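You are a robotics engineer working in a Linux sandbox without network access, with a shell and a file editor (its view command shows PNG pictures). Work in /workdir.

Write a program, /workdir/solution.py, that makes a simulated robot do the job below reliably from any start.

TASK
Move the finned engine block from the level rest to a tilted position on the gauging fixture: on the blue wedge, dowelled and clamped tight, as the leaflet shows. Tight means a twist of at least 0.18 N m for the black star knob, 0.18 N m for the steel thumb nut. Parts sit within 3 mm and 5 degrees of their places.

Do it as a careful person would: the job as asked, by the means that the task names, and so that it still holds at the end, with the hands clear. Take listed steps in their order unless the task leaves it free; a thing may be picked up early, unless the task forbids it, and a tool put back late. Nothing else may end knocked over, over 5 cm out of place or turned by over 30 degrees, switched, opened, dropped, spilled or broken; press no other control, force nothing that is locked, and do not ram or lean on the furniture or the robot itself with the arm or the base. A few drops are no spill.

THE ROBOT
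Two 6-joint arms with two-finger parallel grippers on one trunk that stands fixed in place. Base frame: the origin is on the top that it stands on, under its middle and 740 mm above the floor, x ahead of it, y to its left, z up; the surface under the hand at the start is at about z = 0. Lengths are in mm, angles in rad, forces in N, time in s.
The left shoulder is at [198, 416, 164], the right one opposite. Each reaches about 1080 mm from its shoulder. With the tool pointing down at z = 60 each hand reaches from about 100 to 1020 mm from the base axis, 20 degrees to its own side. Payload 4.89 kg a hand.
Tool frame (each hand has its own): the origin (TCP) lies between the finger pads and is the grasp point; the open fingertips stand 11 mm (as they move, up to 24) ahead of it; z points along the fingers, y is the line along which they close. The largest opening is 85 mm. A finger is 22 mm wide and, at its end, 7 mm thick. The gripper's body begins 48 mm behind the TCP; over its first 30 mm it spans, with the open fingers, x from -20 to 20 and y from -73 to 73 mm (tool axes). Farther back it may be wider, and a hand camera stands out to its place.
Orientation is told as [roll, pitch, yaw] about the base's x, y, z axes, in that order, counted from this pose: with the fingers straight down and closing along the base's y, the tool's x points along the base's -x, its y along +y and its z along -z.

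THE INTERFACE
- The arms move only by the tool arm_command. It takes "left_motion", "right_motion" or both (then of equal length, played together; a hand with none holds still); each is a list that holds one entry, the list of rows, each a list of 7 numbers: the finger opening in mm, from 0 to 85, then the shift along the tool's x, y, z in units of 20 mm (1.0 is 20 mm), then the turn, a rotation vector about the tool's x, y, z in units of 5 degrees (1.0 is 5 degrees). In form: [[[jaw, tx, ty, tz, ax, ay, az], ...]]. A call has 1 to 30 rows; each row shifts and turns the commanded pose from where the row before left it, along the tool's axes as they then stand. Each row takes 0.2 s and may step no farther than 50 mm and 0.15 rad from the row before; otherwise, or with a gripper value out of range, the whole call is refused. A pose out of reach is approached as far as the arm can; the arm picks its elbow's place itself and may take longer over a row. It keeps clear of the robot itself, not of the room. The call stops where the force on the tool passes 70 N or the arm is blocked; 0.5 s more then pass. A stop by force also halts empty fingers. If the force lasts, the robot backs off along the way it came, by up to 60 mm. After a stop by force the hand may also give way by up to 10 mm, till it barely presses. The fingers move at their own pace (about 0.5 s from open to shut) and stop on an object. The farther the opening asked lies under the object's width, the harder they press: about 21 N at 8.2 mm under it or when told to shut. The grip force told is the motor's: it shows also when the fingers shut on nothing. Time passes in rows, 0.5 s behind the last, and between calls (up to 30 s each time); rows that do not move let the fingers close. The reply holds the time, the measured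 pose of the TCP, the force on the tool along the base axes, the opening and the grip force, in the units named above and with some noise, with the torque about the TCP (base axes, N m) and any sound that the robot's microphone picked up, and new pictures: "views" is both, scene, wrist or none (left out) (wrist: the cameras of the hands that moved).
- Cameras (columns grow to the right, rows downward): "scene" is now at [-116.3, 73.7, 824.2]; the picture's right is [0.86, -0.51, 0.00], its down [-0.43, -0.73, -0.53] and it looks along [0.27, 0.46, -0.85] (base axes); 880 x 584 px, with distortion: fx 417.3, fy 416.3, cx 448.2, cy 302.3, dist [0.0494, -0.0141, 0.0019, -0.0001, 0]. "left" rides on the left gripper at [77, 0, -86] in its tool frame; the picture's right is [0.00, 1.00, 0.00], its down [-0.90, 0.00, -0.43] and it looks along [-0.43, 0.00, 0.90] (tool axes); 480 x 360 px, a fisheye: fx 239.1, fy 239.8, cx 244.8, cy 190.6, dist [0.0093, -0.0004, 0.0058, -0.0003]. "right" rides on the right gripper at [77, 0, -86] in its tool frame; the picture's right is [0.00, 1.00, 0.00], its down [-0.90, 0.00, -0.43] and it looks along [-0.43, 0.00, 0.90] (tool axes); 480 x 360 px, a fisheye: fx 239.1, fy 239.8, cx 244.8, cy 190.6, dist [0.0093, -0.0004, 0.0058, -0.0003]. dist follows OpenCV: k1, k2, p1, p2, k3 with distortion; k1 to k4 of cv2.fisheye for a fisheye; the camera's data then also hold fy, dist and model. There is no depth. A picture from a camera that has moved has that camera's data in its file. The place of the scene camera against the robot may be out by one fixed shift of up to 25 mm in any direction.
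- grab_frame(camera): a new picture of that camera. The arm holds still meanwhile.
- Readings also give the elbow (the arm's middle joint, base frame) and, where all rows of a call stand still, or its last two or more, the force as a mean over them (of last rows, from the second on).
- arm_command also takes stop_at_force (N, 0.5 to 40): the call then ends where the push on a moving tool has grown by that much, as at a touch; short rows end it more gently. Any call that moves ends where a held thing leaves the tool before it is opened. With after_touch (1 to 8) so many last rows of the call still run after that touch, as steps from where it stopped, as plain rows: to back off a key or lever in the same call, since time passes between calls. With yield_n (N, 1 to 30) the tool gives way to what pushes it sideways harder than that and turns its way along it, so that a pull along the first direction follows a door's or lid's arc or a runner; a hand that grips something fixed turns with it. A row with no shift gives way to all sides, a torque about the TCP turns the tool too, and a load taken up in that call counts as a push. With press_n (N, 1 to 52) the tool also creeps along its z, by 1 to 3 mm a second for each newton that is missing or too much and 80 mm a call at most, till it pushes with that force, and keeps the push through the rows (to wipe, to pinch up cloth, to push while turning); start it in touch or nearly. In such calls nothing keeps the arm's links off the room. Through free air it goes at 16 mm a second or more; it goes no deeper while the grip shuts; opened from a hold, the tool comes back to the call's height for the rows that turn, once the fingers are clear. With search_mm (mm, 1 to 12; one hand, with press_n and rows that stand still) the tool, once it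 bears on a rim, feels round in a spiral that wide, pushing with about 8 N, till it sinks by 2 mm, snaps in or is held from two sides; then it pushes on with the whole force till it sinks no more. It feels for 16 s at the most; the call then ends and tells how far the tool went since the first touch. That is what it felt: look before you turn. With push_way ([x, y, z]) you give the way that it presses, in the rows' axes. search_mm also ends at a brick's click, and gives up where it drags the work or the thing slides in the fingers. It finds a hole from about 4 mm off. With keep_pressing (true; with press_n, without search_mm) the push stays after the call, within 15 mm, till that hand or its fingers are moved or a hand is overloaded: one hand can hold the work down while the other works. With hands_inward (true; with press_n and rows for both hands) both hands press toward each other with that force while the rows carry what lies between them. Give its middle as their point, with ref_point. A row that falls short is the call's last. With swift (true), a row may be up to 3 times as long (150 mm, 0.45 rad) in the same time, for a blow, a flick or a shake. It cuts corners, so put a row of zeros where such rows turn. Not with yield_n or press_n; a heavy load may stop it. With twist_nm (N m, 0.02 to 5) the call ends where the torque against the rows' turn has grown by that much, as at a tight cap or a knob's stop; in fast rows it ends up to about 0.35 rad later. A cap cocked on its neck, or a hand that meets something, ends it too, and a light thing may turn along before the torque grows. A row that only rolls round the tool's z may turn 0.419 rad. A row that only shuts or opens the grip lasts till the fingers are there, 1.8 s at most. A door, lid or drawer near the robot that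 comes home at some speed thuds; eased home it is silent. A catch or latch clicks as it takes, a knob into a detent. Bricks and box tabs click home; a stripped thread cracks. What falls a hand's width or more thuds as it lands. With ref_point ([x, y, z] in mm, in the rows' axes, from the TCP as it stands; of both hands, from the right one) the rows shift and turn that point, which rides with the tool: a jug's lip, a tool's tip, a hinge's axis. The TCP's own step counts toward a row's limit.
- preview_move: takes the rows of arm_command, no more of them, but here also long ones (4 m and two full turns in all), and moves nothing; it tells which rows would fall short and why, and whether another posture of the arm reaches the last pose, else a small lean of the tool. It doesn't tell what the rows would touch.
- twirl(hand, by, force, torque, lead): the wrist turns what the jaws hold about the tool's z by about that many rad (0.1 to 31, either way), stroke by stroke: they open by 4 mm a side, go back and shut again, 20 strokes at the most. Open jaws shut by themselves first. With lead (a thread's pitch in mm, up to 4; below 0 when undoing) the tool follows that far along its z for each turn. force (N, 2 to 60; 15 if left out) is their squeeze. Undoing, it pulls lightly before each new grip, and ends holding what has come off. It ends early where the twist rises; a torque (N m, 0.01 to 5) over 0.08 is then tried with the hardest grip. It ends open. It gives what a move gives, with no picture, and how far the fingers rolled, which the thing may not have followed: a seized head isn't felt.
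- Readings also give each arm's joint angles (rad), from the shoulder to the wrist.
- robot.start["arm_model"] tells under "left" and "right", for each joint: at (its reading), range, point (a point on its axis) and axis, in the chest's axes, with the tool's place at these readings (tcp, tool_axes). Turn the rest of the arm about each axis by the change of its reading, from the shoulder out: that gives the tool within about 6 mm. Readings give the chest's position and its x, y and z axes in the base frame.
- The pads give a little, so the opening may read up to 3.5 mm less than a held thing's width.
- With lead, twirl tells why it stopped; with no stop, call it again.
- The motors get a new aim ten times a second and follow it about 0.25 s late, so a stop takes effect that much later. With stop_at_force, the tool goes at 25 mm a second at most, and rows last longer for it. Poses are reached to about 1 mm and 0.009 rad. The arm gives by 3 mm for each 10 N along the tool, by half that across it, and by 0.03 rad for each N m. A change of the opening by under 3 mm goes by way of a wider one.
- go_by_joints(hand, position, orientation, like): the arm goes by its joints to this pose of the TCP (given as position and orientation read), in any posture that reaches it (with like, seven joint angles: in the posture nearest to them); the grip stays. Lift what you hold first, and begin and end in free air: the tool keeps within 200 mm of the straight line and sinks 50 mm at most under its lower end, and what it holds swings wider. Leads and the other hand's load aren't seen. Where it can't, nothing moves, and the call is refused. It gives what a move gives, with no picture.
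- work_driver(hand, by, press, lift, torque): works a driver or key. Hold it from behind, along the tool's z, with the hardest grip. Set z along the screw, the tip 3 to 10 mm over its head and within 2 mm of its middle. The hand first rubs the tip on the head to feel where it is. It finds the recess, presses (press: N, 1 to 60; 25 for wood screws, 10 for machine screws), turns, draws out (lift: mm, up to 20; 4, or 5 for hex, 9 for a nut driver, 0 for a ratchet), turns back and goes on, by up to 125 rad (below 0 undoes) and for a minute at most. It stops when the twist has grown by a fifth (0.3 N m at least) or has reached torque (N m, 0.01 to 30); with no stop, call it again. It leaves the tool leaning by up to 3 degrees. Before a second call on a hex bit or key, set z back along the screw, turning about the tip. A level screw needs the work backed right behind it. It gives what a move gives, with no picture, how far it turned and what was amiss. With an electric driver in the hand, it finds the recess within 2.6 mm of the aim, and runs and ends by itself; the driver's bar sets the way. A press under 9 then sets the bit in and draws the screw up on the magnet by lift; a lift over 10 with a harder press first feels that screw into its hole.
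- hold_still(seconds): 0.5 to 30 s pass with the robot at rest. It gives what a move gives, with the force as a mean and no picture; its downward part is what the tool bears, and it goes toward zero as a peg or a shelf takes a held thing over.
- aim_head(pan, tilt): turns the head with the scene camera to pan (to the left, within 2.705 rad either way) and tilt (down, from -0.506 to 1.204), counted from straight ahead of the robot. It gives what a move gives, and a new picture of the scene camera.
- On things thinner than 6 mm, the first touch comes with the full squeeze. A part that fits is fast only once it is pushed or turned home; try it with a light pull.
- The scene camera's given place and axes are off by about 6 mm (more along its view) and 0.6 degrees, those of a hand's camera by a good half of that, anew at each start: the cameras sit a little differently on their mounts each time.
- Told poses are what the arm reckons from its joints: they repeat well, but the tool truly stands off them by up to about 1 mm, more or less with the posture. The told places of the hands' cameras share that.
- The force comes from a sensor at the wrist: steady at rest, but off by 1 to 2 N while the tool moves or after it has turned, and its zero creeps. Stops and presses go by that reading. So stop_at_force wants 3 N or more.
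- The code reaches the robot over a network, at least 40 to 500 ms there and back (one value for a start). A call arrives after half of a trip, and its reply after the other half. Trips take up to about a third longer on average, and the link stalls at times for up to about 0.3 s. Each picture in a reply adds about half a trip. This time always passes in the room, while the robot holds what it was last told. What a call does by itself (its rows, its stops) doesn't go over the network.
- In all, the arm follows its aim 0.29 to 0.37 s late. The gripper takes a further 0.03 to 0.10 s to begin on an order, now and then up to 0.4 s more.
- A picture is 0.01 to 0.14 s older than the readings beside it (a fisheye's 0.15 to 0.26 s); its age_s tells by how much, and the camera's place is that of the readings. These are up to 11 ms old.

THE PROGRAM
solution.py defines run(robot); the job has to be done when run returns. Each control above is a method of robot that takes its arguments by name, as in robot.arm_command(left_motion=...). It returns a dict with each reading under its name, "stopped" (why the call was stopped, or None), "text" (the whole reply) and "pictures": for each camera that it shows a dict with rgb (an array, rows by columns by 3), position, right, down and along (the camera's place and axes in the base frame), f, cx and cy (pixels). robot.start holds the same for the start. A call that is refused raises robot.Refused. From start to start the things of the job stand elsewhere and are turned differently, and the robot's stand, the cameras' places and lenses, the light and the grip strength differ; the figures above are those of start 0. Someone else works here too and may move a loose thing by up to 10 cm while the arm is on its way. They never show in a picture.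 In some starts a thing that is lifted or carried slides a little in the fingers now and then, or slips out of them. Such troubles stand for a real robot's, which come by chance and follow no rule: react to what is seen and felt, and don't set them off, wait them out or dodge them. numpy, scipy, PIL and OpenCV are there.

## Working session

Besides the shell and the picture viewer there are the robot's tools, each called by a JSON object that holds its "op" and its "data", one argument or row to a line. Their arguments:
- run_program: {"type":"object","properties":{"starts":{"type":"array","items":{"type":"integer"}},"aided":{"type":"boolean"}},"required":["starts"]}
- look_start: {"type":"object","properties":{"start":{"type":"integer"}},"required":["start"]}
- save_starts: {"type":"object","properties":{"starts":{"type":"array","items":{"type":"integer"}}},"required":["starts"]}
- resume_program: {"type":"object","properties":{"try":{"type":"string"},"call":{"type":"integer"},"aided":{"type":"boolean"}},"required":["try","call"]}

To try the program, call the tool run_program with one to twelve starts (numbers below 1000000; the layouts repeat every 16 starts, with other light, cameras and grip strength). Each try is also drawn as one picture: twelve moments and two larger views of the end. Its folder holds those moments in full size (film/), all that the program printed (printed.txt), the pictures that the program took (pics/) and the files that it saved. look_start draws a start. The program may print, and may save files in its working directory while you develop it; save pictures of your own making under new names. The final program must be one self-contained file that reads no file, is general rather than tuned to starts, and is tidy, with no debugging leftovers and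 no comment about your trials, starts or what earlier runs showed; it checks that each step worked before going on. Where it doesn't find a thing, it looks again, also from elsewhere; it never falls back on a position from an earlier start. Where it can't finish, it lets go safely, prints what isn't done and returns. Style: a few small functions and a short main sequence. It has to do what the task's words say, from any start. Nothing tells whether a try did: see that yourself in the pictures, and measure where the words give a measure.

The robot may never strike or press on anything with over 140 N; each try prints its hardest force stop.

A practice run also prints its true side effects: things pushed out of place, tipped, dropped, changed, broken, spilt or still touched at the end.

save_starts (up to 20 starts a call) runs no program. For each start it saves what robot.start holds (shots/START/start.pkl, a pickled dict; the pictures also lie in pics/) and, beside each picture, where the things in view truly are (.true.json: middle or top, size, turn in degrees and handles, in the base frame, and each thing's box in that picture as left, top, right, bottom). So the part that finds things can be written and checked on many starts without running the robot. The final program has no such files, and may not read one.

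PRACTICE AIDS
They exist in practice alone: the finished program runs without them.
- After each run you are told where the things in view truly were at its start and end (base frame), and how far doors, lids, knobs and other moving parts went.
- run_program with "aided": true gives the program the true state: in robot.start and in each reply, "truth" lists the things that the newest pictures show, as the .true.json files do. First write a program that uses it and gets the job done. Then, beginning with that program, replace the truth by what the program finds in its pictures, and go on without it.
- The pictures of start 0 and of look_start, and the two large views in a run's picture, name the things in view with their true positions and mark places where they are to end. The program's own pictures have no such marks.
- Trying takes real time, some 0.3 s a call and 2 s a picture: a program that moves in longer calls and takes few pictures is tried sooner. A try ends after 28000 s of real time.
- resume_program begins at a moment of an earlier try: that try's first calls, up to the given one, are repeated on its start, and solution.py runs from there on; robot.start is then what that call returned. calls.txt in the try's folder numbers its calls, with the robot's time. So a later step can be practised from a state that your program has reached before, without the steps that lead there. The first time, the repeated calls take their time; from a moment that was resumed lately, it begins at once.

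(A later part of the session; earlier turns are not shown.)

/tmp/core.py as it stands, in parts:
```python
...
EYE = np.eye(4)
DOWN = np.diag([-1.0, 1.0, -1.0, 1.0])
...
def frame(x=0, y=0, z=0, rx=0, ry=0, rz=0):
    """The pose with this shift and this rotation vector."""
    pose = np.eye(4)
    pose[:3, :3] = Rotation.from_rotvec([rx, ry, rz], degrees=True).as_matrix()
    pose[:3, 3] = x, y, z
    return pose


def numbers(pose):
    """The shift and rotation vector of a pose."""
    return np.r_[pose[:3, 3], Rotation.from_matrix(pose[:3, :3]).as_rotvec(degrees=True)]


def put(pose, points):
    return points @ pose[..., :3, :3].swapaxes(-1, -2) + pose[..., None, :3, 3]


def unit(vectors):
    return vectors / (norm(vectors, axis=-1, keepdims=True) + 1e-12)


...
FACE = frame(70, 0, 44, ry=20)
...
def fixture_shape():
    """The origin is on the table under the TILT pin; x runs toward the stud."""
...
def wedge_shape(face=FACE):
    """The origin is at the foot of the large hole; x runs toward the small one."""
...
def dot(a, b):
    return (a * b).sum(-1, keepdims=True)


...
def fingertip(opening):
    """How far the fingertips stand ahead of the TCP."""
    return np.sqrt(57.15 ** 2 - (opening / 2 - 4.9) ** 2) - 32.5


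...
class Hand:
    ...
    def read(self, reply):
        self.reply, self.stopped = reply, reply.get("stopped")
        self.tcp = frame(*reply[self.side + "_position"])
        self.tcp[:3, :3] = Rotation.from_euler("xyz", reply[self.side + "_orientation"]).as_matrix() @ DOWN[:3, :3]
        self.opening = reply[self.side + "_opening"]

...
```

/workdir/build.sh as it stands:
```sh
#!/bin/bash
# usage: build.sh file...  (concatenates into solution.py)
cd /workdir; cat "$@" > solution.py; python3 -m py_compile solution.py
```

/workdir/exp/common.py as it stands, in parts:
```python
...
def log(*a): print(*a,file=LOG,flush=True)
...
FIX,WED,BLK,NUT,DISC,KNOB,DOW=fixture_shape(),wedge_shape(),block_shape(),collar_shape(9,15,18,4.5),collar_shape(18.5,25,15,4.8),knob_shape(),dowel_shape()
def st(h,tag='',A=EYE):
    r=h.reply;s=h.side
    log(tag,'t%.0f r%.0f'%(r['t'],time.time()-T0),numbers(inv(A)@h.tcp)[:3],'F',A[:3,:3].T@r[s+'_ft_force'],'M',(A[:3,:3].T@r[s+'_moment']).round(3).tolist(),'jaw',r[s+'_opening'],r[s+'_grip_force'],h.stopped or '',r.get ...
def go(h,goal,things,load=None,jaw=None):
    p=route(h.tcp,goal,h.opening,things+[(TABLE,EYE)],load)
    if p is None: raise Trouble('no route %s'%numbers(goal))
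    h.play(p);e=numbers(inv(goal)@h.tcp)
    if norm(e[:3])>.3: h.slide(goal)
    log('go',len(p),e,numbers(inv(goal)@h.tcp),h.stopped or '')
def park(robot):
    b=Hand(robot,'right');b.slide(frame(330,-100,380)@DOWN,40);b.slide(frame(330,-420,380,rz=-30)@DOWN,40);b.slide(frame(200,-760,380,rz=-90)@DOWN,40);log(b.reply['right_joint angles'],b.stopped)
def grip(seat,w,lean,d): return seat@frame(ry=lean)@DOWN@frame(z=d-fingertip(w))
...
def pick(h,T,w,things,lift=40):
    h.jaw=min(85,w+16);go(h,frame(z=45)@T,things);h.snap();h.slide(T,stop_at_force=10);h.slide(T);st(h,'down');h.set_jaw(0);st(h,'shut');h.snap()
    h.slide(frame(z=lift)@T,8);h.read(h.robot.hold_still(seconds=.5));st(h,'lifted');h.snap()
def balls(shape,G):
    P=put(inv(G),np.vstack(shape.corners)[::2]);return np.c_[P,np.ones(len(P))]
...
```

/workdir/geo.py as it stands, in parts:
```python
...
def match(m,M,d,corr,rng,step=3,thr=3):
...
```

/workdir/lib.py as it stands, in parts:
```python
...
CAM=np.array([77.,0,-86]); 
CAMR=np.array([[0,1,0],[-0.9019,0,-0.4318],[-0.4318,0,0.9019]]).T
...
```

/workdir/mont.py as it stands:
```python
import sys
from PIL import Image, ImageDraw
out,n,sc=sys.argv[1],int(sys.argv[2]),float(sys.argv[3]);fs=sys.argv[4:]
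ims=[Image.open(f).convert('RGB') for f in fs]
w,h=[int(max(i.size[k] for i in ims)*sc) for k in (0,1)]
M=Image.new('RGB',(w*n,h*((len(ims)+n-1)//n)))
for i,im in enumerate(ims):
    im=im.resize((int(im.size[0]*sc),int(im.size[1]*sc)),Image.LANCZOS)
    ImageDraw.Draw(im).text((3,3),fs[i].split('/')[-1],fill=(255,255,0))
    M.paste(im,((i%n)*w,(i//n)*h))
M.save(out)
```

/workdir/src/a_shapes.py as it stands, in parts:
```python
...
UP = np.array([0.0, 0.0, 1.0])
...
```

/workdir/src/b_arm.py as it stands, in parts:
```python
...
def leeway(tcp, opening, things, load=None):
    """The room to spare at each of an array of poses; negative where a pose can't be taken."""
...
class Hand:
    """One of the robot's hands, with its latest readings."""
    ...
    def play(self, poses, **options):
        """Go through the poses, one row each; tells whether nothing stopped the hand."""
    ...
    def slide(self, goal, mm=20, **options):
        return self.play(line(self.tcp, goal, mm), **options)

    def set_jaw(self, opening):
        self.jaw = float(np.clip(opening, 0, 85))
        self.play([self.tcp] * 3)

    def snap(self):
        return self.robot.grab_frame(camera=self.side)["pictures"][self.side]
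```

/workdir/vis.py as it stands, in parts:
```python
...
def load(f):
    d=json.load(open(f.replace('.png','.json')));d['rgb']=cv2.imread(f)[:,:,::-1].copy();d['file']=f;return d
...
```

View /workdir/pics/m.png

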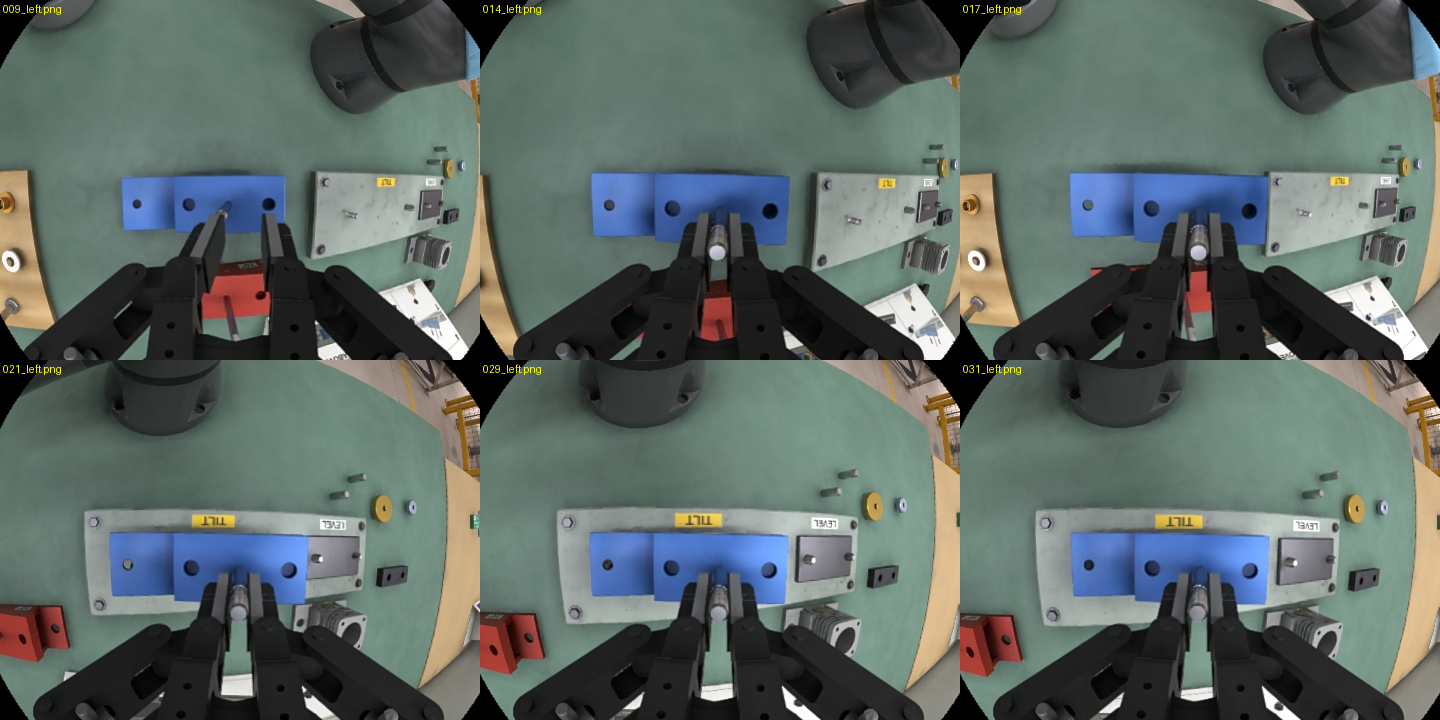

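View /workdir/runs/011_start2/film.png

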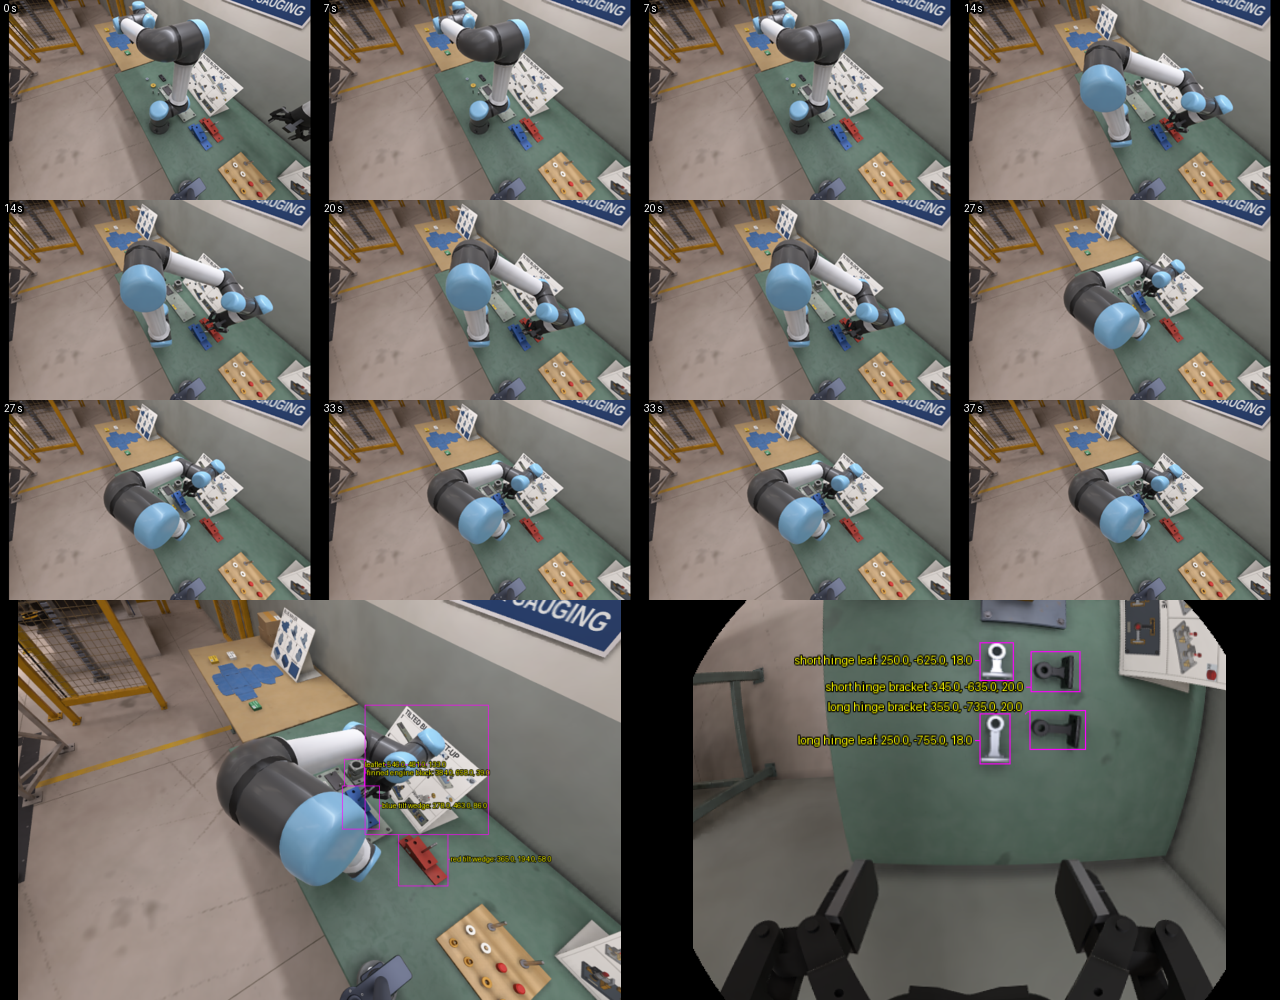

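```bash
cd /workdir; ls runs/011_start2 runs/011_start2/pics | tr '\n' ' '; cat runs/011_start2/calls.txt | cut -c1-150 | tail -8
```

```text
runs/011_start2: calls.txt film film.png log.txt pics printed.txt solution.py  runs/011_start2/pics: 000_left.json 000_left.png 000_right.json 000_right.png 000_scene.json 000_scene.png 009_left.json 009_left.png 014_left.json 014_left.png 017_left.json 017_left.png 021_left.json 021_left.png 029_left.json 029_left.png 031_left.json 031_left.png 19 31.2 s hold_still
20 32.1 s arm_command
21 33.1 s arm_command
22 34.1 s arm_command
23 35.0 s arm_command
24 35.1 s grab_frame
25 36.9 s arm_command
26 37.0 s grab_frame
```

```bash
cd /workdir; cat > src/c_fit.py <<'E'
# ---------------------------------------------------------------- measuring in pictures

class View:
    """A picture of the hand camera; `mount` is the camera's true place against its told one."""

    mount = EYE

    def __init__(self, picture, tcp, opening):
        self.picture, self.tcp = picture, tcp
        self.told = frame(*picture["position"])
        self.told[:3, :3] = Rotation.from_matrix(np.transpose([picture[k] for k in ("right", "down", "along")])).as_matrix()
        self.image = np.log(cv2.GaussianBlur(picture["rgb"].astype(np.float32), (0, 0), 0.6) + 25)
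        self.free = np.zeros(self.image.shape[:2], np.uint8)
        cv2.circle(self.free, (round(picture["cx"]), round(picture["cy"])), 262, 1, -1)
        for piece in finger_pieces(opening):
            cv2.fillConvexPoly(self.free, cv2.convexHull(self.project(put(tcp, piece)).round().astype(np.int32)), 0)
        self.free = cv2.erode(self.free, np.ones((5, 5), np.uint8), borderValue=0)

    def camera(self):
        return self.told @ self.mount

    def project(self, points, nudge=EYE):
        x, y, z = put(inv(self.camera() @ nudge).astype(points.dtype), points).T
        radius, lens = np.hypot(x, y) + 1e-6, self.picture
        slant = np.minimum(np.arctan2(radius, z), 1.5)
        scale = slant * np.polyval(np.float32([*lens["dist"][::-1], 1]), slant ** 2) / radius
        return np.c_[lens["f"] * scale * x + lens["cx"], lens["fy"] * scale * y + lens["cy"]]

    def shows(self, pixels):
        column, row = np.clip(pixels.round().astype(int), 0, np.array(self.free.shape[::-1]) - 1).T
        return self.free[row, column] > 0


def finger_pieces(opening):
    """Clouds of points whose hulls cover the fingers and the palm in the hand camera's picture."""
    tip, half = fingertip(opening), opening / 2
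    pad = [(11, half, tip), (11, half + 8, tip), (11, half, tip - 38), (8, half + 15, tip - 22), (8, half + 15, tip - 38)]
    knuckle = [(20, half + 1, tip - 37), (20, half + 30, tip - 41), (20, 5, -62), (20, 22, -62)]
    link = [(14, half + 12, tip - 41), (14, half + 34, tip - 43), (14, half / 2 + 58, -58), (14, half / 2 + 50, -75), (14, 22, -70)]
    palm = [(22, -40, -55), (22, 40, -55), (22, 40, -90), (22, -40, -90)]
    return [np.vstack([np.array(piece) * [1, side, 1], np.array(piece) * [-1, side, 1]])
            for piece in (pad, knuckle, link, palm) for side in (-1, 1)]


def hidden(points, eye, things):
    """Which points lie behind one of the things, seen from the eye."""
    result = np.zeros(len(points), bool)
    for shape, pose in things:
        local = put(inv(pose), np.vstack([points, eye]))
        for planes in shape.solids:
            side = local @ planes[:, :3].T + planes[:, 3] + 0.3
            near, far = side[:-1], side[-1]
            crossing = near / (near - far + 1e-9)
            enters = np.where(near > 0, np.where(far > 0, 2, crossing), 0).max(1)
            leaves = np.where((near <= 0) & (far > 0), crossing, 1).min(1)
            result |= enters < leaves
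    return result


def match_edges(view, shape, pose, others, reach):
    """The shape's edge points in view, the picture's edges next to them, their normals and their strengths."""
    eye = view.camera()[:3, 3]
    rays = put(inv(pose), eye[None]) - shape.edges[:, :3]
    one, two = (dot(rays, shape.edges[:, k:k + 3])[:, 0] > 0 for k in (6, 9))
    edges = shape.edges[np.where(shape.edges[:, 12] > 0, one | two, one != two)]
    edges = edges[view.shows(view.project(put(pose, edges[:, :3])))]
    edges = edges[~hidden(put(pose, edges[:, :3]), eye, [(shape, pose), *others])]
    if not len(edges):
        return np.zeros((0, 3)), np.zeros((0, 2)), np.zeros((0, 2)), np.zeros(0)
    pixels = view.project(put(pose, edges[:, :3]))
    tangents = unit(view.project(put(pose, edges[:, :3] + 0.05 * edges[:, 3:6])) - pixels)
    normals = tangents[:, ::-1] * [1, -1]
    offsets = np.arange(-reach - 1, reach + 1.01, 0.5)
    across = pixels[:, None] + offsets[:, None] * normals[:, None]
    profile = sum(cv2.remap(view.image, np.float32(across + k * tangents[:, None]), None, cv2.INTER_CUBIC) for k in (-1, 0, 1))
    slope = norm(profile[:, 2:] - profile[:, :-2], axis=2) / 3
    before, middle, after = slope[:, :-2], slope[:, 1:-1], slope[:, 2:]
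    peaks = middle * (middle >= before) * (middle >= after)
    best = np.arange(len(edges)), (np.sqrt(peaks) * np.exp(-0.5 * (offsets[2:-2] / reach) ** 2)).argmax(1)
    bend = np.minimum(before[best] - 2 * middle[best] + after[best], -1e-6)
    shift = offsets[2:-2][best[1]] + np.clip(0.25 * (before[best] - after[best]) / bend, -0.5, 0.5)
    return edges[:, :3], pixels + shift[:, None] * normals, normals, np.clip(peaks[best] / 0.08 - 0.25, 0, 1)


def fit(shape, pose, views, spread, pivot=None, others=(), reaches=(6, 4, 3, 2, 1.5), calibrate=False):
    """Fit a shape's edges to the pictures; returns the pose and the share of its edges that were found there.

    `spread` tells how far the pose may be out along and about the axes of `pivot`.
    """
    pivot = frame(*pose[:3, 3]) if pivot is None else pivot
    scale = np.r_[spread, (6, 6, 6, 0.5, 0.5, 0.5) if calibrate else ()]
    guess = np.zeros(len(scale))

    def placed(guess):
        return pivot @ frame(*(guess * scale)[:6]) @ inv(pivot) @ pose, frame(*(guess * scale)[6:])

    def misses(guess):
        moved, nudge = placed(guess)
        return np.concatenate([dot(view.project(put(moved, points), nudge) - found, normals)[:, 0]
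                               for view, (points, found, normals, _) in zip(views, matches)])

    for reach in reaches:
        matches = [match_edges(view, shape, placed(guess)[0], others, reach) for view in views]
        strength, miss = np.concatenate([match[3] for match in matches]), misses(guess)
        slopes = np.transpose([(misses(guess + 1e-3 * one) - miss) / 1e-3 for one in np.eye(len(guess))])
        step = 0 * guess
        for tolerance in np.geomspace(reach, reach / 4, 8):
            weight = strength / (1 + ((miss + slopes @ step) / tolerance) ** 2) ** 2
            step = -np.linalg.solve(slopes.T * weight @ slopes + np.eye(len(guess)), slopes.T * weight @ miss + guess)
        guess = guess + step
        if calibrate:
            View.mount, guess[6:] = View.mount @ placed(guess)[1], 0
    return placed(guess)[0], float((strength * (abs(misses(guess)) < 0.8)).sum() / max(len(strength), 12))


E
cat > off.py <<'E'
"offline helpers"
import json,glob,sys,os,time
exec(''.join(open('/workdir/src/'+f).read() for f in sorted(os.listdir('/workdir/src')) if f[0] in os.environ.get('SRC','abc')))
np.set_printoptions(suppress=True,precision=2,linewidth=170)
from lib import CAM,CAMR
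def loadv(f,opening=85):
    d=json.load(open(f.replace('.png','.json')));d['rgb']=cv2.imread(f)[:,:,::-1].copy()
    R=Rotation.from_matrix(np.transpose([d[k] for k in("right","down","along")])).as_matrix()@CAMR.T;T=np.eye(4);T[:3,:3]=R;T[:3,3]=d['position']-R@CAM
    v=View(d,T,opening);v.file=f;return v
def over(v,items,sc=2,mask=True):
    im=cv2.resize(v.picture['rgb'],None,fx=sc,fy=sc,interpolation=cv2.INTER_CUBIC)
    if mask: cv2.drawContours(im,cv2.findContours(cv2.resize(v.free,None,fx=sc,fy=sc),cv2.RETR_LIST,cv2.CHAIN_APPROX_NONE)[0],-1,(255,255,0),1)
    for i,(s,p) in enumerate(items):
        P=match_edges(v,s,p,[t for j,t in enumerate(items) if j!=i],2)[0]
        for q in v.project(put(p,P)): cv2.circle(im,tuple(((q+.5)*sc-.5).round().astype(int)),0,(255,0,255),-1)
    return im
def tile(ims,n,f='/workdir/pics/m.png'):
    ims=list(ims);ims+=[0*ims[0]]*(-len(ims)%n);cv2.imwrite(f,np.vstack([np.hstack(ims[i:i+n]) for i in range(0,len(ims),n)])[:,:,::-1])
def eul(p): return np.r_[p[:3,3],Rotation.from_matrix(p[:3,:3]).as_euler('xyz',degrees=True)]
E
cat > /tmp/t.py <<'E'
import sys;sys.path.insert(0,'/workdir')
from off import *
F,W=fixture_shape(),wedge_shape()
A=[loadv(f,o) for f,o in zip(sorted(glob.glob('runs/011_start2/pics/*left.png'))[1:],[24,8,8,8,8,8])]
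B=[loadv(f,o) for f,o in zip(sorted(glob.glob('runs/010_start2/pics/*left.png'))[1:],[24,8,8,8,8,8,26,46,29,29,29,29,29])]
fx=frame(285,560,rz=-90);t=time.time()
fx,q=fit(F,fx,A+B[:10],(5,5,.5,.1,.1,2),calibrate=True,reaches=(8,6,4,3,2,2,1.5));print(eul(fx),q,numbers(View.mount),time.time()-t)
G=FACE@frame(z=72,rz=90)@frame(ry=20)@DOWN@frame(z=18-fingertip(8));ims=[]
for i,v in enumerate(A):
    p=frame(260,284,rz=-90) if i==0 else v.tcp@inv(G)
    p,q=fit(W,p,[v],(5,5,5,5,5,5));print(eul(p),q,numbers(inv(p@G)@v.tcp));ims.append(over(v,[(W,p),(F,fx)]))
tile([ims[0],ims[5],over(B[7],[(F,fx)]),over(loadv('runs/006_start10/pics/003_left.png'),[])],2)
E
python3 /tmp/t.py
```

```text
[287.19 558.63   0.09  -0.03   0.12 -90.19] 0.7245624661445618 [ 4.44  6.05 -0.85  0.6  -0.22  0.16] 0.4887564182281494
[260.19 284.34   3.31   1.14   0.14 -89.84] 0.9545372724533081 [ 10.15  13.39 -39.54   0.18   1.17   0.24]
[258.85 284.39   1.2   -0.09  -0.25 -92.04] 0.9292879104614258 [-4.59 -0.77 -0.9   0.21  0.97 -1.68]
[258.63 282.51  59.43  -0.23  -0.97 -91.84] 0.8510794043540955 [-4.67 -0.89  0.21 -0.22  0.67 -1.73]
[282.65 558.47  65.66  -0.11  -0.99 -90.77] 0.8549145460128784 [-4.58 -0.9  -0.72 -0.55  0.37 -1.44]
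[283.13 558.23  40.66  -0.31  -1.17 -91.41] 0.8395431637763977 [-4.29 -0.9  -0.81 -0.53  0.19 -1.66]
[281.86 560.    36.9   -0.3   -0.5  -91.21] 0.8528445959091187 [-4.57 -0.71 -0.73  0.05  0.6  -1.61]
```

View /workdir/pics/m.png

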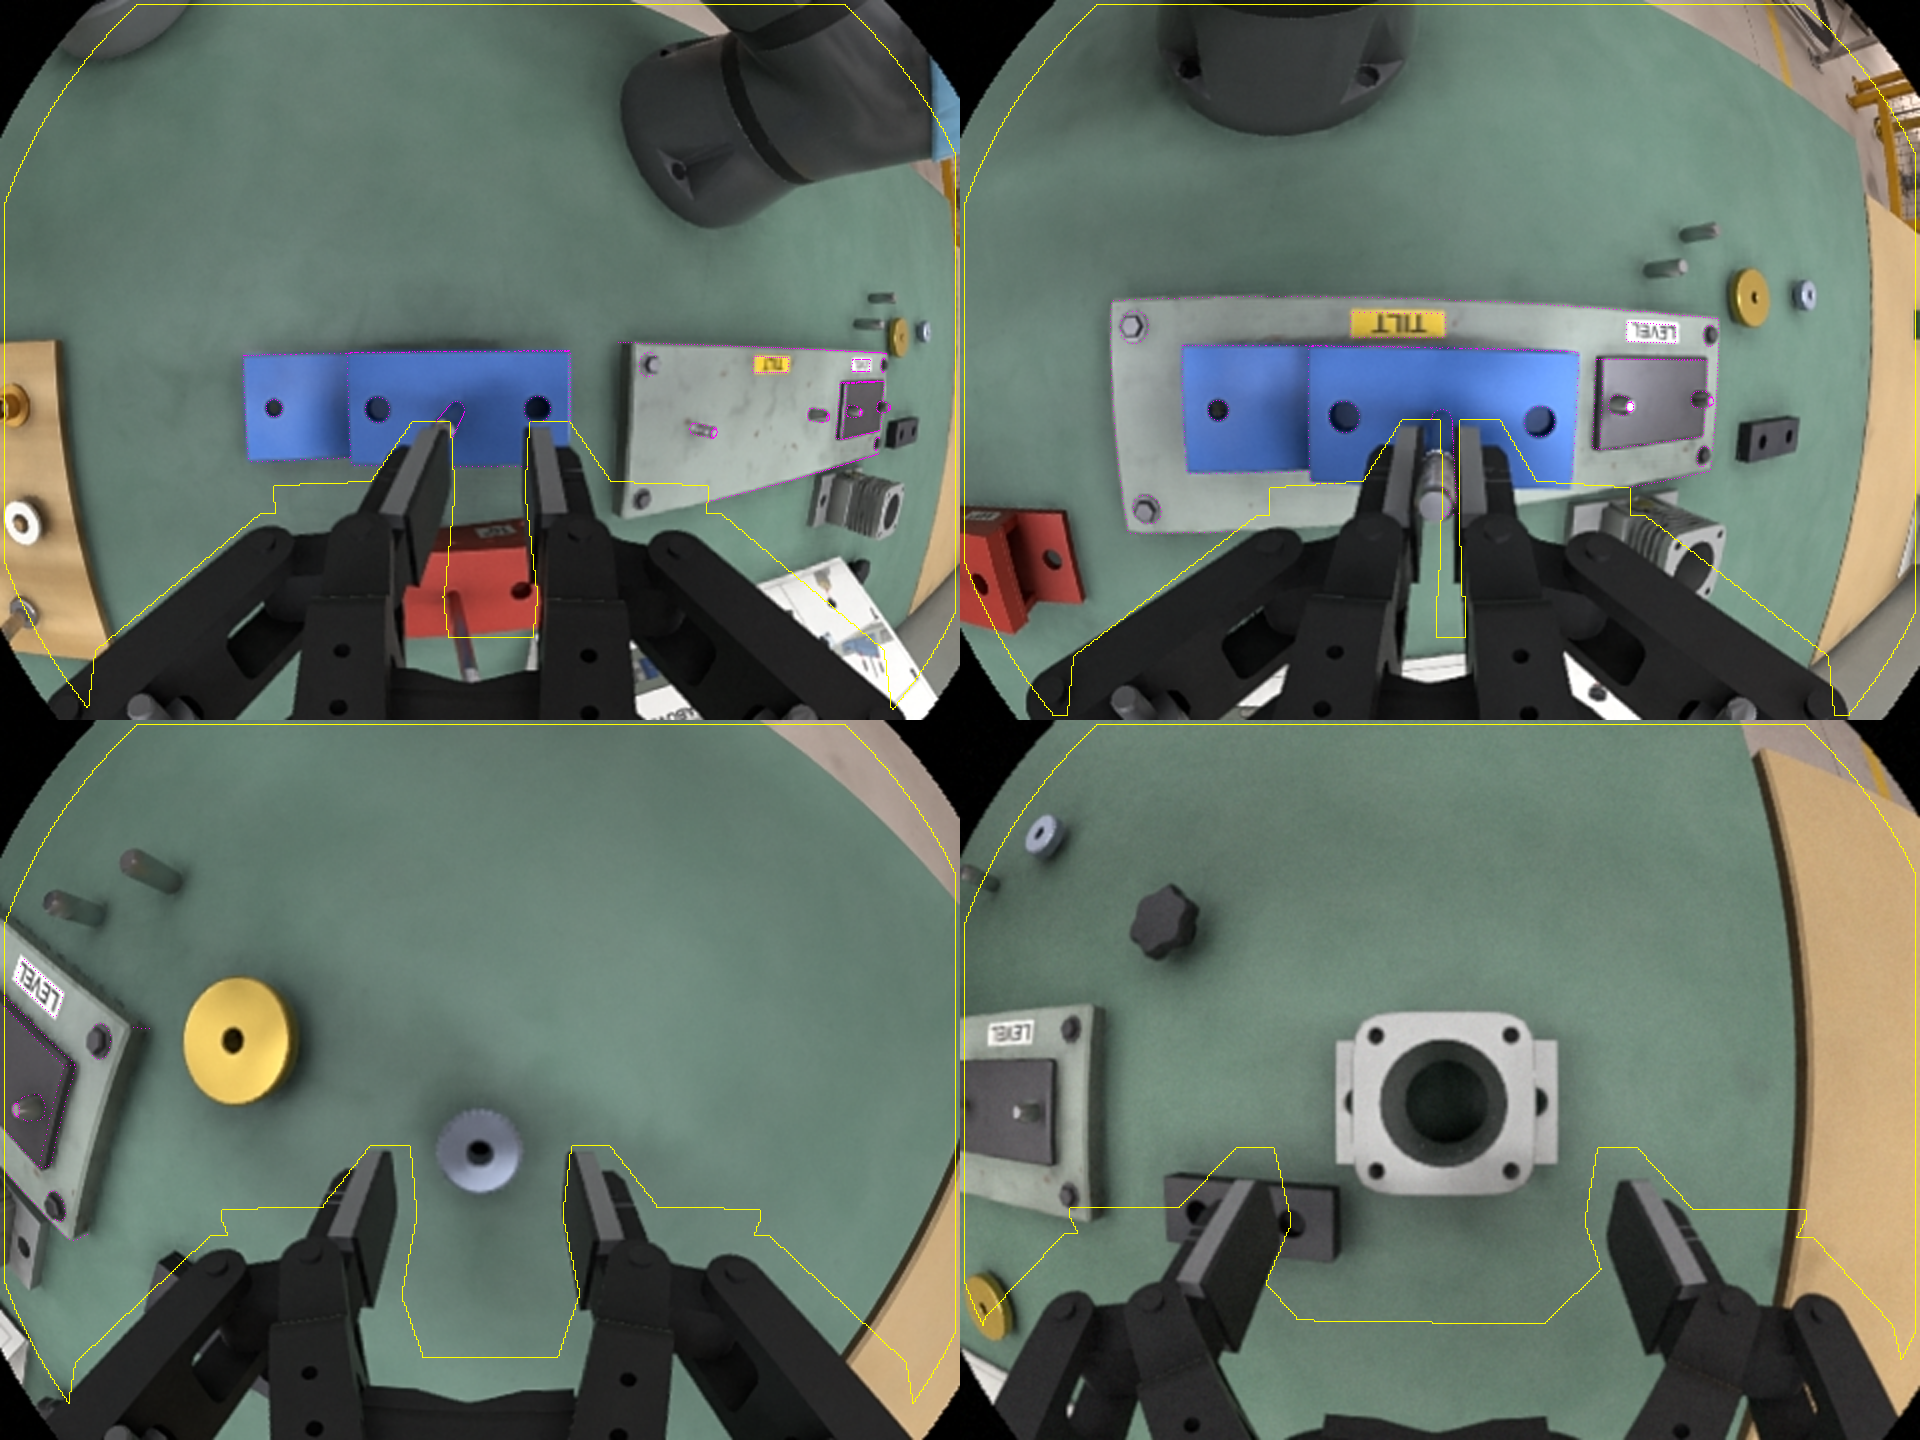

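```bash
cd /workdir; cat > /tmp/t.py <<'E'
import sys;sys.path.insert(0,'/workdir')
from off import *
F,W=fixture_shape(),wedge_shape()
A=[loadv(f,o) for f,o in zip(sorted(glob.glob('runs/011_start2/pics/*left.png'))[1:],[24,8,8,8,8,8])]
B=[loadv(f,o) for f,o in zip(sorted(glob.glob('runs/010_start2/pics/*left.png'))[1:],[24,8,8,8,8,8,26,46,29,29,29,29,29])]
fx=frame(285,560,rz=-90)
for k in range(3):
  fx,q=fit(F,fx,A+B[:10],(5,5,.5,.1,.1,2),calibrate=True,reaches=(8,6,4,3,2,2,1.5)[3*(k>0):]);print(eul(fx),q,numbers(View.mount))
for v in A+B[:10]:
    p,q=fit(F,fx,[v],(3,3,3,1,1,1),reaches=(3,2,1.5));print(v.file[5:9],v.file[-12:-9],numbers(inv(fx)@p),round(q,2))
for v in A[:2]+B[:2]:
    p,q=fit(W,frame(260,284,rz=-90),[v],(5,5,.01,.01,.01,5));print(eul(p),q)
    p,q=fit(W,frame(365,284,rz=-90),[v],(5,5,.01,.01,.01,5));print('  red',eul(p),q)
E
python3 /tmp/t.py
```

```text
[287.19 558.63   0.09  -0.03   0.12 -90.19] 0.7245624661445618 [ 4.44  6.05 -0.85  0.6  -0.22  0.16]
[287.26 558.59   0.01  -0.05   0.13 -90.24] 0.7237968444824219 [ 4.41  6.58 -0.76  0.69 -0.23  0.22]
[287.22 558.6   -0.07  -0.07   0.14 -90.23] 0.7250792384147644 [ 4.37  6.52 -0.68  0.69 -0.22  0.22]
011_ 009 [ 1.08 -1.34  1.45 -0.32 -0.21  0.27] 0.74
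011_ 014 [ 0.68 -0.57  1.41 -0.47 -0.23  0.21] 0.76
011_ 017 [ 1.56 -1.27  1.5  -0.36 -0.17  0.14] 0.76
011_ 021 [ 0.28 -0.25 -0.29 -0.51  0.14  0.06] 0.74
011_ 029 [ 0.06 -0.16  0.36 -0.26 -0.04 -0.06] 0.72
011_ 031 [-0.06  0.02 -0.05 -0.14 -0.04 -0.07] 0.73
010_ 009 [-0.91  1.01  0.09 -0.1  -0.05  0.12] 0.68
010_ 014 [-0.29 -0.32  0.   -0.    0.   -0.1 ] 0.42
010_ 017 [-1.02  0.58 -0.07 -0.04  0.04  0.22] 0.83
010_ 021 [-0.11  0.04 -1.54 -0.25 -0.04 -0.14] 0.79
010_ 023 [-0.36  0.03 -1.2  -0.05  0.   -0.14] 0.79
010_ 025 [-0.2   0.14 -1.28 -0.02 -0.01 -0.15] 0.8
010_ 029 [-1.08 -0.12 -2.24  0.24  0.51 -0.21] 0.76
010_ 033 [-2.88 -2.3   1.37 -0.14  0.42 -0.13] 0.77
010_ 038 [ 0.77 -0.13 -0.4   0.03 -0.19 -0.2 ] 0.77
010_ 041 [-2.48 -2.09  0.54 -0.05  0.56 -0.19] 0.78
[259.86 284.51   0.     0.    -0.   -89.7 ] 0.8522568345069885
  red [369.23 285.67   0.    -0.     0.   -94.46] 0.3665299415588379
[259.28 285.15   0.    -0.    -0.   -92.14] 0.8064976930618286
  red [364.59 285.    -0.     0.    -0.   -91.58] 0.629814624786377
[261.6  283.82   0.    -0.    -0.   -90.46] 0.8121606111526489
  red [367.67 283.93   0.     0.    -0.   -90.74] 0.4905272126197815
[263.48 283.2    0.    -0.    -0.   -90.82] 0.7380956411361694
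  red [367.94 283.44   0.     0.    -0.   -90.84] 0.4615338444709778
```

```bash
cd /workdir; cat > /tmp/t.py <<'E'
import sys;sys.path.insert(0,'/workdir')
from off import *
F,W=fixture_shape(),wedge_shape()
A=[loadv(f,o) for f,o in zip(sorted(glob.glob('runs/011_start2/pics/*left.png'))[1:],[24,8,8,8,8,8])]
B=[loadv(f,o) for f,o in zip(sorted(glob.glob('runs/010_start2/pics/*left.png'))[1:],[24,8,8,8,8,8,26,46,29,29,29,29,29])]
for S in A,B[:10]:
  fx=frame(285,560,rz=-90);View.mount=EYE
  for k in range(2):
    fx,q=fit(F,fx,S,(5,5,.5,.1,.1,2),calibrate=True,reaches=(8,6,4,3,2,2,1.5)[3*(k>0):]);print(eul(fx),q,numbers(View.mount))
  for v in S:
    p,q=fit(F,fx,[v],(3,3,3,1,1,1),reaches=(3,2,1.5));print(v.file[5:9],v.file[-12:-9],numbers(inv(fx)@p),round(q,2))
  for v in S[:2]:
    p,q=fit(W,frame(260,284,rz=-90),[v],(5,5,.01,.01,.01,5));print(eul(p),q)
a,b=[cv2.imread(f'runs/{r}_start2/pics/000_left.png').astype(float) for r in('010','011')];print(abs(a-b).mean())
E
python3 /tmp/t.py
```

```text
[285.37 559.39  -0.     0.    -0.06 -90.23] 0.7433026432991028 [ 6.07  1.06 -0.58 -0.05 -0.39  0.02]
[285.68 558.85  -0.     0.01  -0.09 -90.24] 0.7413966059684753 [ 5.6   1.31 -0.75 -0.06 -0.4   0.02]
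011_ 009 [ 1.49 -0.93  1.09  0.14 -0.21  0.17] 0.74
011_ 014 [ 1.38 -0.83  1.19  0.04 -0.24  0.11] 0.77
011_ 017 [ 2.52 -0.94  1.53  0.18 -0.19  0.09] 0.77
011_ 021 [ 0.3   0.1  -0.31 -0.05  0.17 -0.  ] 0.75
011_ 029 [ 0.06 -0.08  0.2  -0.03  0.07 -0.04] 0.73
011_ 031 [-0.15 -0.04 -0.03  0.36 -0.01 -0.14] 0.73
[258.29 284.7    0.     0.    -0.   -89.73] 0.7412105798721313
[256.26 286.02   0.     0.    -0.   -91.79] 0.832245945930481
[288.17 559.58  -0.     0.02   0.04 -89.88] 0.7419440150260925 [ 3.25  5.81 -2.6   0.52  0.43 -0.01]
[288.16 559.69  -0.     0.04   0.07 -89.87] 0.7459030747413635 [ 3.32  5.78 -2.64  0.53  0.42 -0.03]
010_ 009 [-0.97 -0.51  0.41  0.11 -0.19  0.04] 0.72
010_ 014 [-1.17 -1.15 -0.    0.01 -0.01 -0.36] 0.33
010_ 017 [-1.27 -0.34  0.24  0.02 -0.11 -0.02] 0.86
010_ 021 [ 0.23  0.11 -0.29 -0.03 -0.11  0.  ] 0.81
010_ 023 [-0.11 -0.09  0.01  0.2  -0.05  0.01] 0.8
010_ 025 [ 0.09  0.02 -0.03  0.11 -0.09 -0.  ] 0.8
010_ 029 [-0.64  0.06 -1.08  0.38  0.4  -0.06] 0.76
010_ 033 [-2.91 -2.76  1.2  -0.45  0.5  -0.23] 0.75
010_ 038 [ 1.11 -0.03 -0.31 -0.06 -0.12 -0.23] 0.8
010_ 041 [-2.88 -2.45  0.86 -0.45  0.59 -0.15] 0.77
[262.16 284.83   0.     0.    -0.   -89.98] 0.6889121532440186
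[263.9  284.56   0.    -0.    -0.   -90.58] 0.5620970129966736
0.0
```

```bash
cd /workdir; python3 - <<'E'
s=open('exp/common.py').read()
s=s.replace("go(h,frame(z=45)@T,things);h.snap();h.slide(T,stop_at_force=10);h.slide(T);st(h,'down');h.set_jaw(0);st(h,'shut');h.snap()","go(h,T@frame(z=-55),things);h.snap();h.slide(T,stop_at_force=10);h.slide(T);st(h,'down',T);h.set_jaw(0);st(h,'shut',T);G=inv(T)@h.tcp")
s=s.replace("st(h,'lifted');h.snap()","st(h,'lifted');h.snap();return frame(G[0,3],0,G[2,3])")
s=s.replace("    if norm(e[:3])>.3: h.slide(goal)\n    log('go',len(p),e,numbers(inv(goal)@h.tcp),h.stopped or '')","    log('go',len(p),e,h.stopped or '')")
s+='''
def said(h): log('   >',' '.join(l for l in h.reply['text'].splitlines() if not l.startswith(('left_','right_','chest','head','t:','left joints'))))
def way(h,A): return (h.tcp[:3,:3].T@-A[:3,2]).tolist()
def insert(h,A,G,depth,press=8,search=4):
    T=A@G;rel=A@frame(*G[:3,3]);up=lambda k:A@frame(z=k)@G
    h.slide(up(depth+4),8);h.slide(up(depth+3));st(h,'over',rel);h.snap()
    h.slide(up(-3),3,stop_at_force=4);st(h,'touch',rel)
    if (inv(rel)@h.tcp)[2,3]>2 and search:
        h.play([h.tcp]*2,press_n=press,search_mm=search,push_way=way(h,A));st(h,'search',rel);said(h)
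    h.snap()
def turn(h,A,deg,step=7.5,**o):
    n=int(abs(deg)/step);return h.play([A@frame(rz=deg*(k+1)/n)@inv(A)@h.tcp for k in range(n)],**o)
fx=frame(285,560,rz=-90);w0=frame(260,284,rz=-90);w1=fx@frame(z=16);n1=w1@frame(160,0,8)
'''
open('exp/common.py','w').write(s)
E
cat > exp/m1.py <<'E'
def run(robot):
    h=Hand(robot,'left');park(robot)
    things=[(FIX,fx),(WED,frame(365,284,rz=-90)),(BLK,frame(384,658,rz=87))]
    G=grip(FACE@frame(z=72,rz=90),8,20,18)
    G=G@pick(h,w0@G,8,things+[(WED,w0)],60)
    go(h,frame(z=50)@w1@G,things,balls(WED,G));st(h,'hover')
    insert(h,w1,G,21)
    h.set_jaw(26);st(h,'open');h.slide(h.tcp@frame(z=-60));h.snap()
    things+=[(WED,w1)]
    n0=frame(193,894)
    G=grip(frame(z=11),30,20,5)
    T=best(n0,G,range(0,360,15),30,things,UP)
    G=G@pick(h,T,30,things+[(NUT,n0)])
    for t in range(0,360,15): log(t,leeway(np.array([n1@frame(rz=t)@G,n1@frame(z=12,rz=t)@G]),40,things),end=' ') if 0 else 0
    log([(t,leeway(np.array([n1@frame(rz=t)@G,n1@frame(z=12,rz=t)@G]),40,things).min().round()) for t in range(-60,180,15)])
    G=frame(rz=90)@G
    go(h,frame(z=30)@n1@G,things,balls(NUT,G));st(h,'hover')
    insert(h,n1,G,13,search=0)
E
./build.sh src/a_shapes.py src/b_arm.py exp/common.py exp/m1.py
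```

```text
(no output)
```

{"op": "run_program", "data": {
  "starts": [2]
}}

```text
start 2: the program ran to its end; ended at 61 s after 35 calls; force stops 0; side effects: tilt nut is still touched; picture: runs/012_start2/film.png
truly, at the start (base frame, mm): blue tilt wedge middle [260.0, 187.0, 50.0], turned -90.0 degrees; steel dowel middle [163.0, 714.0, 18.0], turned -36.0 degrees; steel dowel middle [195.0, 674.0, 18.0], turned 22.0 degrees; finned engine block middle [384.0, 658.0, 39.0], turned 87.0 degrees; brass clamp disc middle [205.0, 791.0, 8.0], turned 100.0 degrees; steel thumb nut middle [193.0, 894.0, 9.0], turned -135.0 degrees; black star knob middle [504.0, 749.0, 13.0], turned 162.0 degrees; hinge pin middle [385.0, -63.0, 47.0], turned -90.0 degrees; dowel holder middle [330.0, 840.0, 8.0], turned -90.0 degrees; nylon washer middle [320.0, -37.0, 21.0], turned -90.0 degrees; hinge pin middle [385.0, -167.0, 47.0], turned -90.0 degrees; nylon washer middle [320.0, -89.0, 21.0], turned -90.0 degrees; red locking cap middle [320.0, -141.0, 18.0], turned 0.0 degrees; peg board middle [320.0, -115.0, 13.0], turned -90.0 degrees; flanged bush middle [255.0, -37.0, 18.0], turned -90.0 degrees; red tilt wedge middle [365.0, 194.0, 58.0], turned -90.0 degrees
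truly, at the end (base frame, mm): blue tilt wedge middle [285.0, 462.0, 66.0], turned -90.0 degrees; steel dowel middle [163.0, 714.0, 18.0], turned -36.0 degrees; steel dowel middle [195.0, 674.0, 18.0], turned 22.0 degrees; finned engine block middle [384.0, 658.0, 39.0], turned 87.0 degrees; steel thumb nut middle [285.0, 400.0, 41.0], turned -165.0 degrees; black star knob middle [504.0, 749.0, 13.0], turned 162.0 degrees; red tilt wedge middle [365.0, 194.0, 58.0], turned -90.0 degrees; leaflet middle [546.0, 481.0, 133.0], turned -96.0 degrees; long hinge leaf middle [250.0, -755.0, 18.0], turned 180.0 degrees; short hinge leaf middle [250.0, -625.0, 18.0], turned -180.0 degrees; long hinge bracket middle [355.0, -735.0, 20.0], turned -90.0 degrees; short hinge bracket middle [345.0, -635.0, 20.0], turned -90.0 degrees; nylon washer middle [320.0, -37.0, 21.0], turned -90.0 degrees; flanged bush middle [255.0, -37.0, 18.0], turned -90.0 degrees
```

```bash
cd /workdir; cat runs/012_start2/log.txt ; python3 mont.py pics/m.png 4 .8 $(ls runs/012_start2/pics/*left.png | tail -n +2); tail -3 runs/012_start2/calls.txt
```

```text
[-1.559, -0.349, 0.0, 1.768, 1.417, 1.566, 0.012] None
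go 31 [-0.05  0.84 -0.5   0.05 -0.05  0.09] 
down t19 r20 [-0.29  0.4  -0.15] F [ 0.43 -0.47 -0.02] M [-0.058, -0.055, 0.014] jaw 24.0 0.0  
shut t21 r23 [-0.38  0.62 -0.21] F [ 0.06  1.02 -0.15] M [-0.107, -0.045, 0.0] jaw 8.0 19.8  
lifted t24 r27 [261.9 186.2 177.4] F [-0.4 -0.4 -6.3] M [-0.08, -0.05, -0.04] jaw 8.0 19.8  
go 14 [ 0.48  0.41 -0.14  0.09 -0.11 -0.05] 
hover t28 r34 [287.3 463.5 184. ] F [-0.5 -0.2 -5.8] M [-0.15, -0.1, -0.03] jaw 8.0 20.4  
over t30 r37 [ 0.12  0.1  24.11] F [ 0.3 -0.4 -5.6] M [0.08, -0.13, -0.02] jaw 8.0 19.6  
touch t33 r42 [0.32 0.3  0.41] F [ 0.3 -0.  -5.6] M [-0.0, -0.06, -0.02] jaw 8.0 19.7 stopped in row 10 (left hand): the force on the tool changed by as much as was asked; the commanded pose now lies on the row's line, as far along as the tool got 
open t35 r45 [288.  463.  134.1] F [ 0.3 -0.3 -0.1] M [0.06, 0.06, 0.0] jaw 25.7 0.2  
best 30 [21. 21. 21.] [-1.43  0.41  1.95  2.13  1.84 -0.87]
go 19 [ 1.47  0.08 -0.63 -0.05 -0.12 -0.18] 
down t46 r58 [-0.54 -0.09  0.46] F [ 0.15 -0.09 -0.26] M [-0.003, -0.014, -0.001] jaw 45.6 0.1  
shut t47 r61 [-0.49 -0.18  0.48] F [ 0.29  0.19 -0.43] M [-0.005, 0.009, -0.002] jaw 28.7 19.7  
lifted t50 r66 [198.  897.6  68.1] F [-0.1  0.1 -0.8] M [-0.03, -0.01, 0.0] jaw 28.7 20.0  
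[(-60, np.float64(-99.0)), (-45, np.float64(-99.0)), (-30, np.float64(-99.0)), (-15, np.float64(-99.0)), (0, np.float64(-99.0)), (15, np.float64(0.0)), (30, np.float64(4.0)), (45, np.float64(4.0)), (60, np.float64(4.0)), (75, np.float64(4.0)), (90, np.float64(4.0)), (105, np.float64(-6.0)), (120, np.float64(-11.0)), (135, np.float64(-6.0)), (150, np.float64(-17.0)), (165, np.float64(-27.0))]
go 30 [ 0.78 -0.2   1.99 -0.06 -0.   -0.  ] 
hover t57 r78 [290.3 399.8  80.4] F [ 0.1 -0.6 -1.7] M [0.08, 0.1, 0.01] jaw 28.7 19.1  
over t59 r82 [ 0.1  -0.31 16.1 ] F [ 0.3 -0.3 -1.4] M [-0.04, 0.03, 0.02] jaw 28.7 19.9  
touch t61 r86 [ 0.6  -0.11  7.6 ] F [0.  0.4 0. ] M [-0.04, -0.07, -0.01] jaw 28.7 19.5 stopped in row 5 (left hand): the force on the tool changed by as much as was asked; the commanded pose now lies on the row's line, as far along as the tool got 
33 59.3 s grab_frame
34 61.0 s arm_command
35 61.1 s grab_frame
```

View /workdir/pics/m.png

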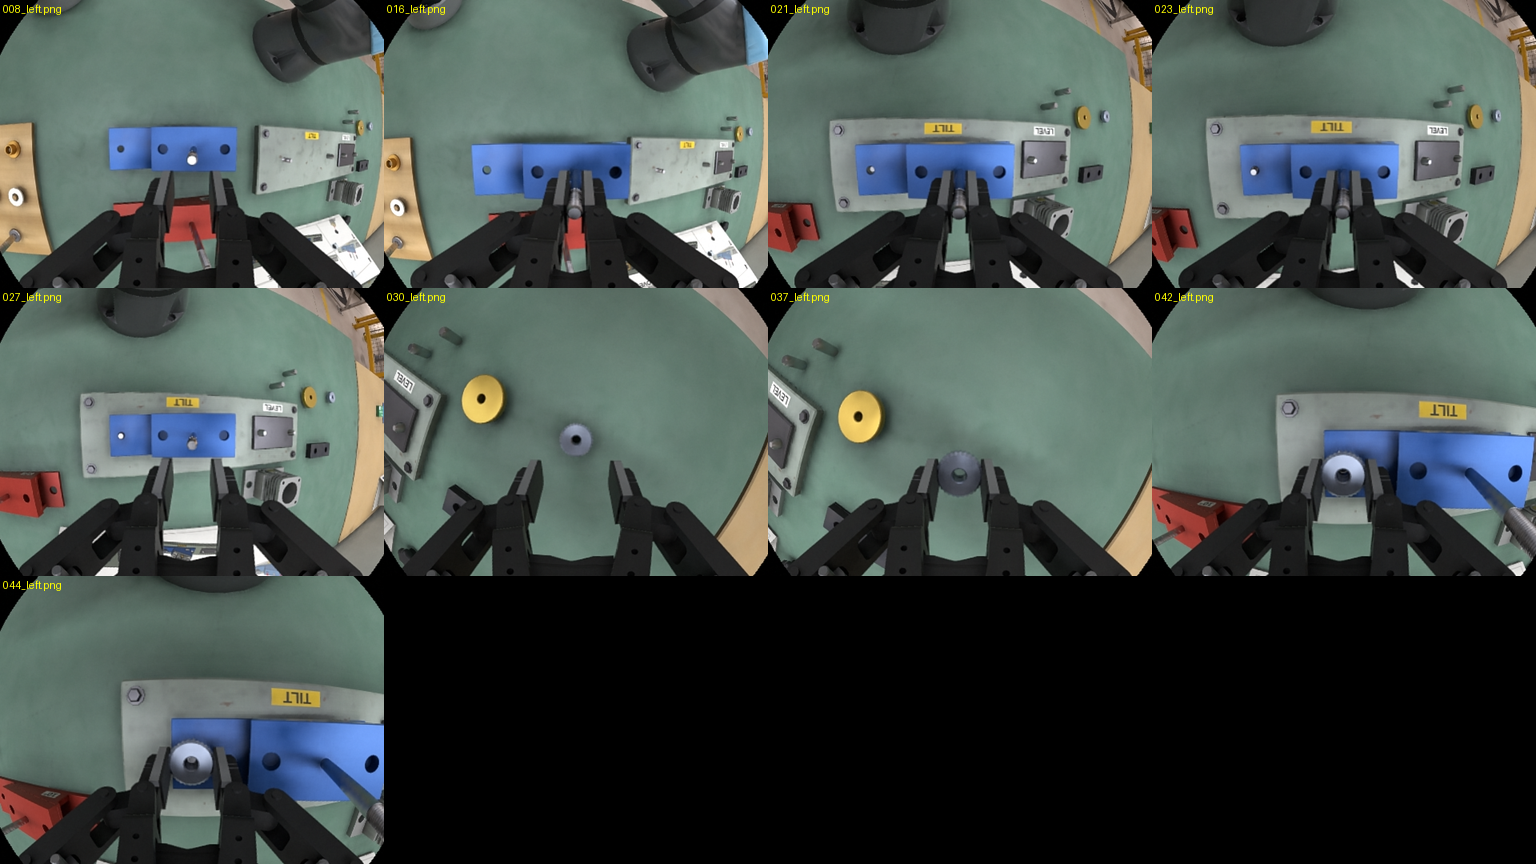

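```bash
cd /workdir; cat > exp/m2.py <<'E'
def run(robot):
    h=Hand(robot,'left');h.jaw=0;rel=frame(*h.tcp[:3,3]-[0,0,7.6])
    for k in range(14):
        turn(h,n1,-60,press_n=4,push_way=way(h,n1),twist_nm=.2);st(h,'turn%d'%k,rel)
        if h.stopped or k==0: said(h)
        if h.stopped: break
        h.set_jaw(38);turn(h,n1,60);st(h,'   back',rel);h.set_jaw(0)
    h.snap()
E
./build.sh src/a_shapes.py src/b_arm.py exp/common.py exp/m2.py
```

```text
(no output)
```

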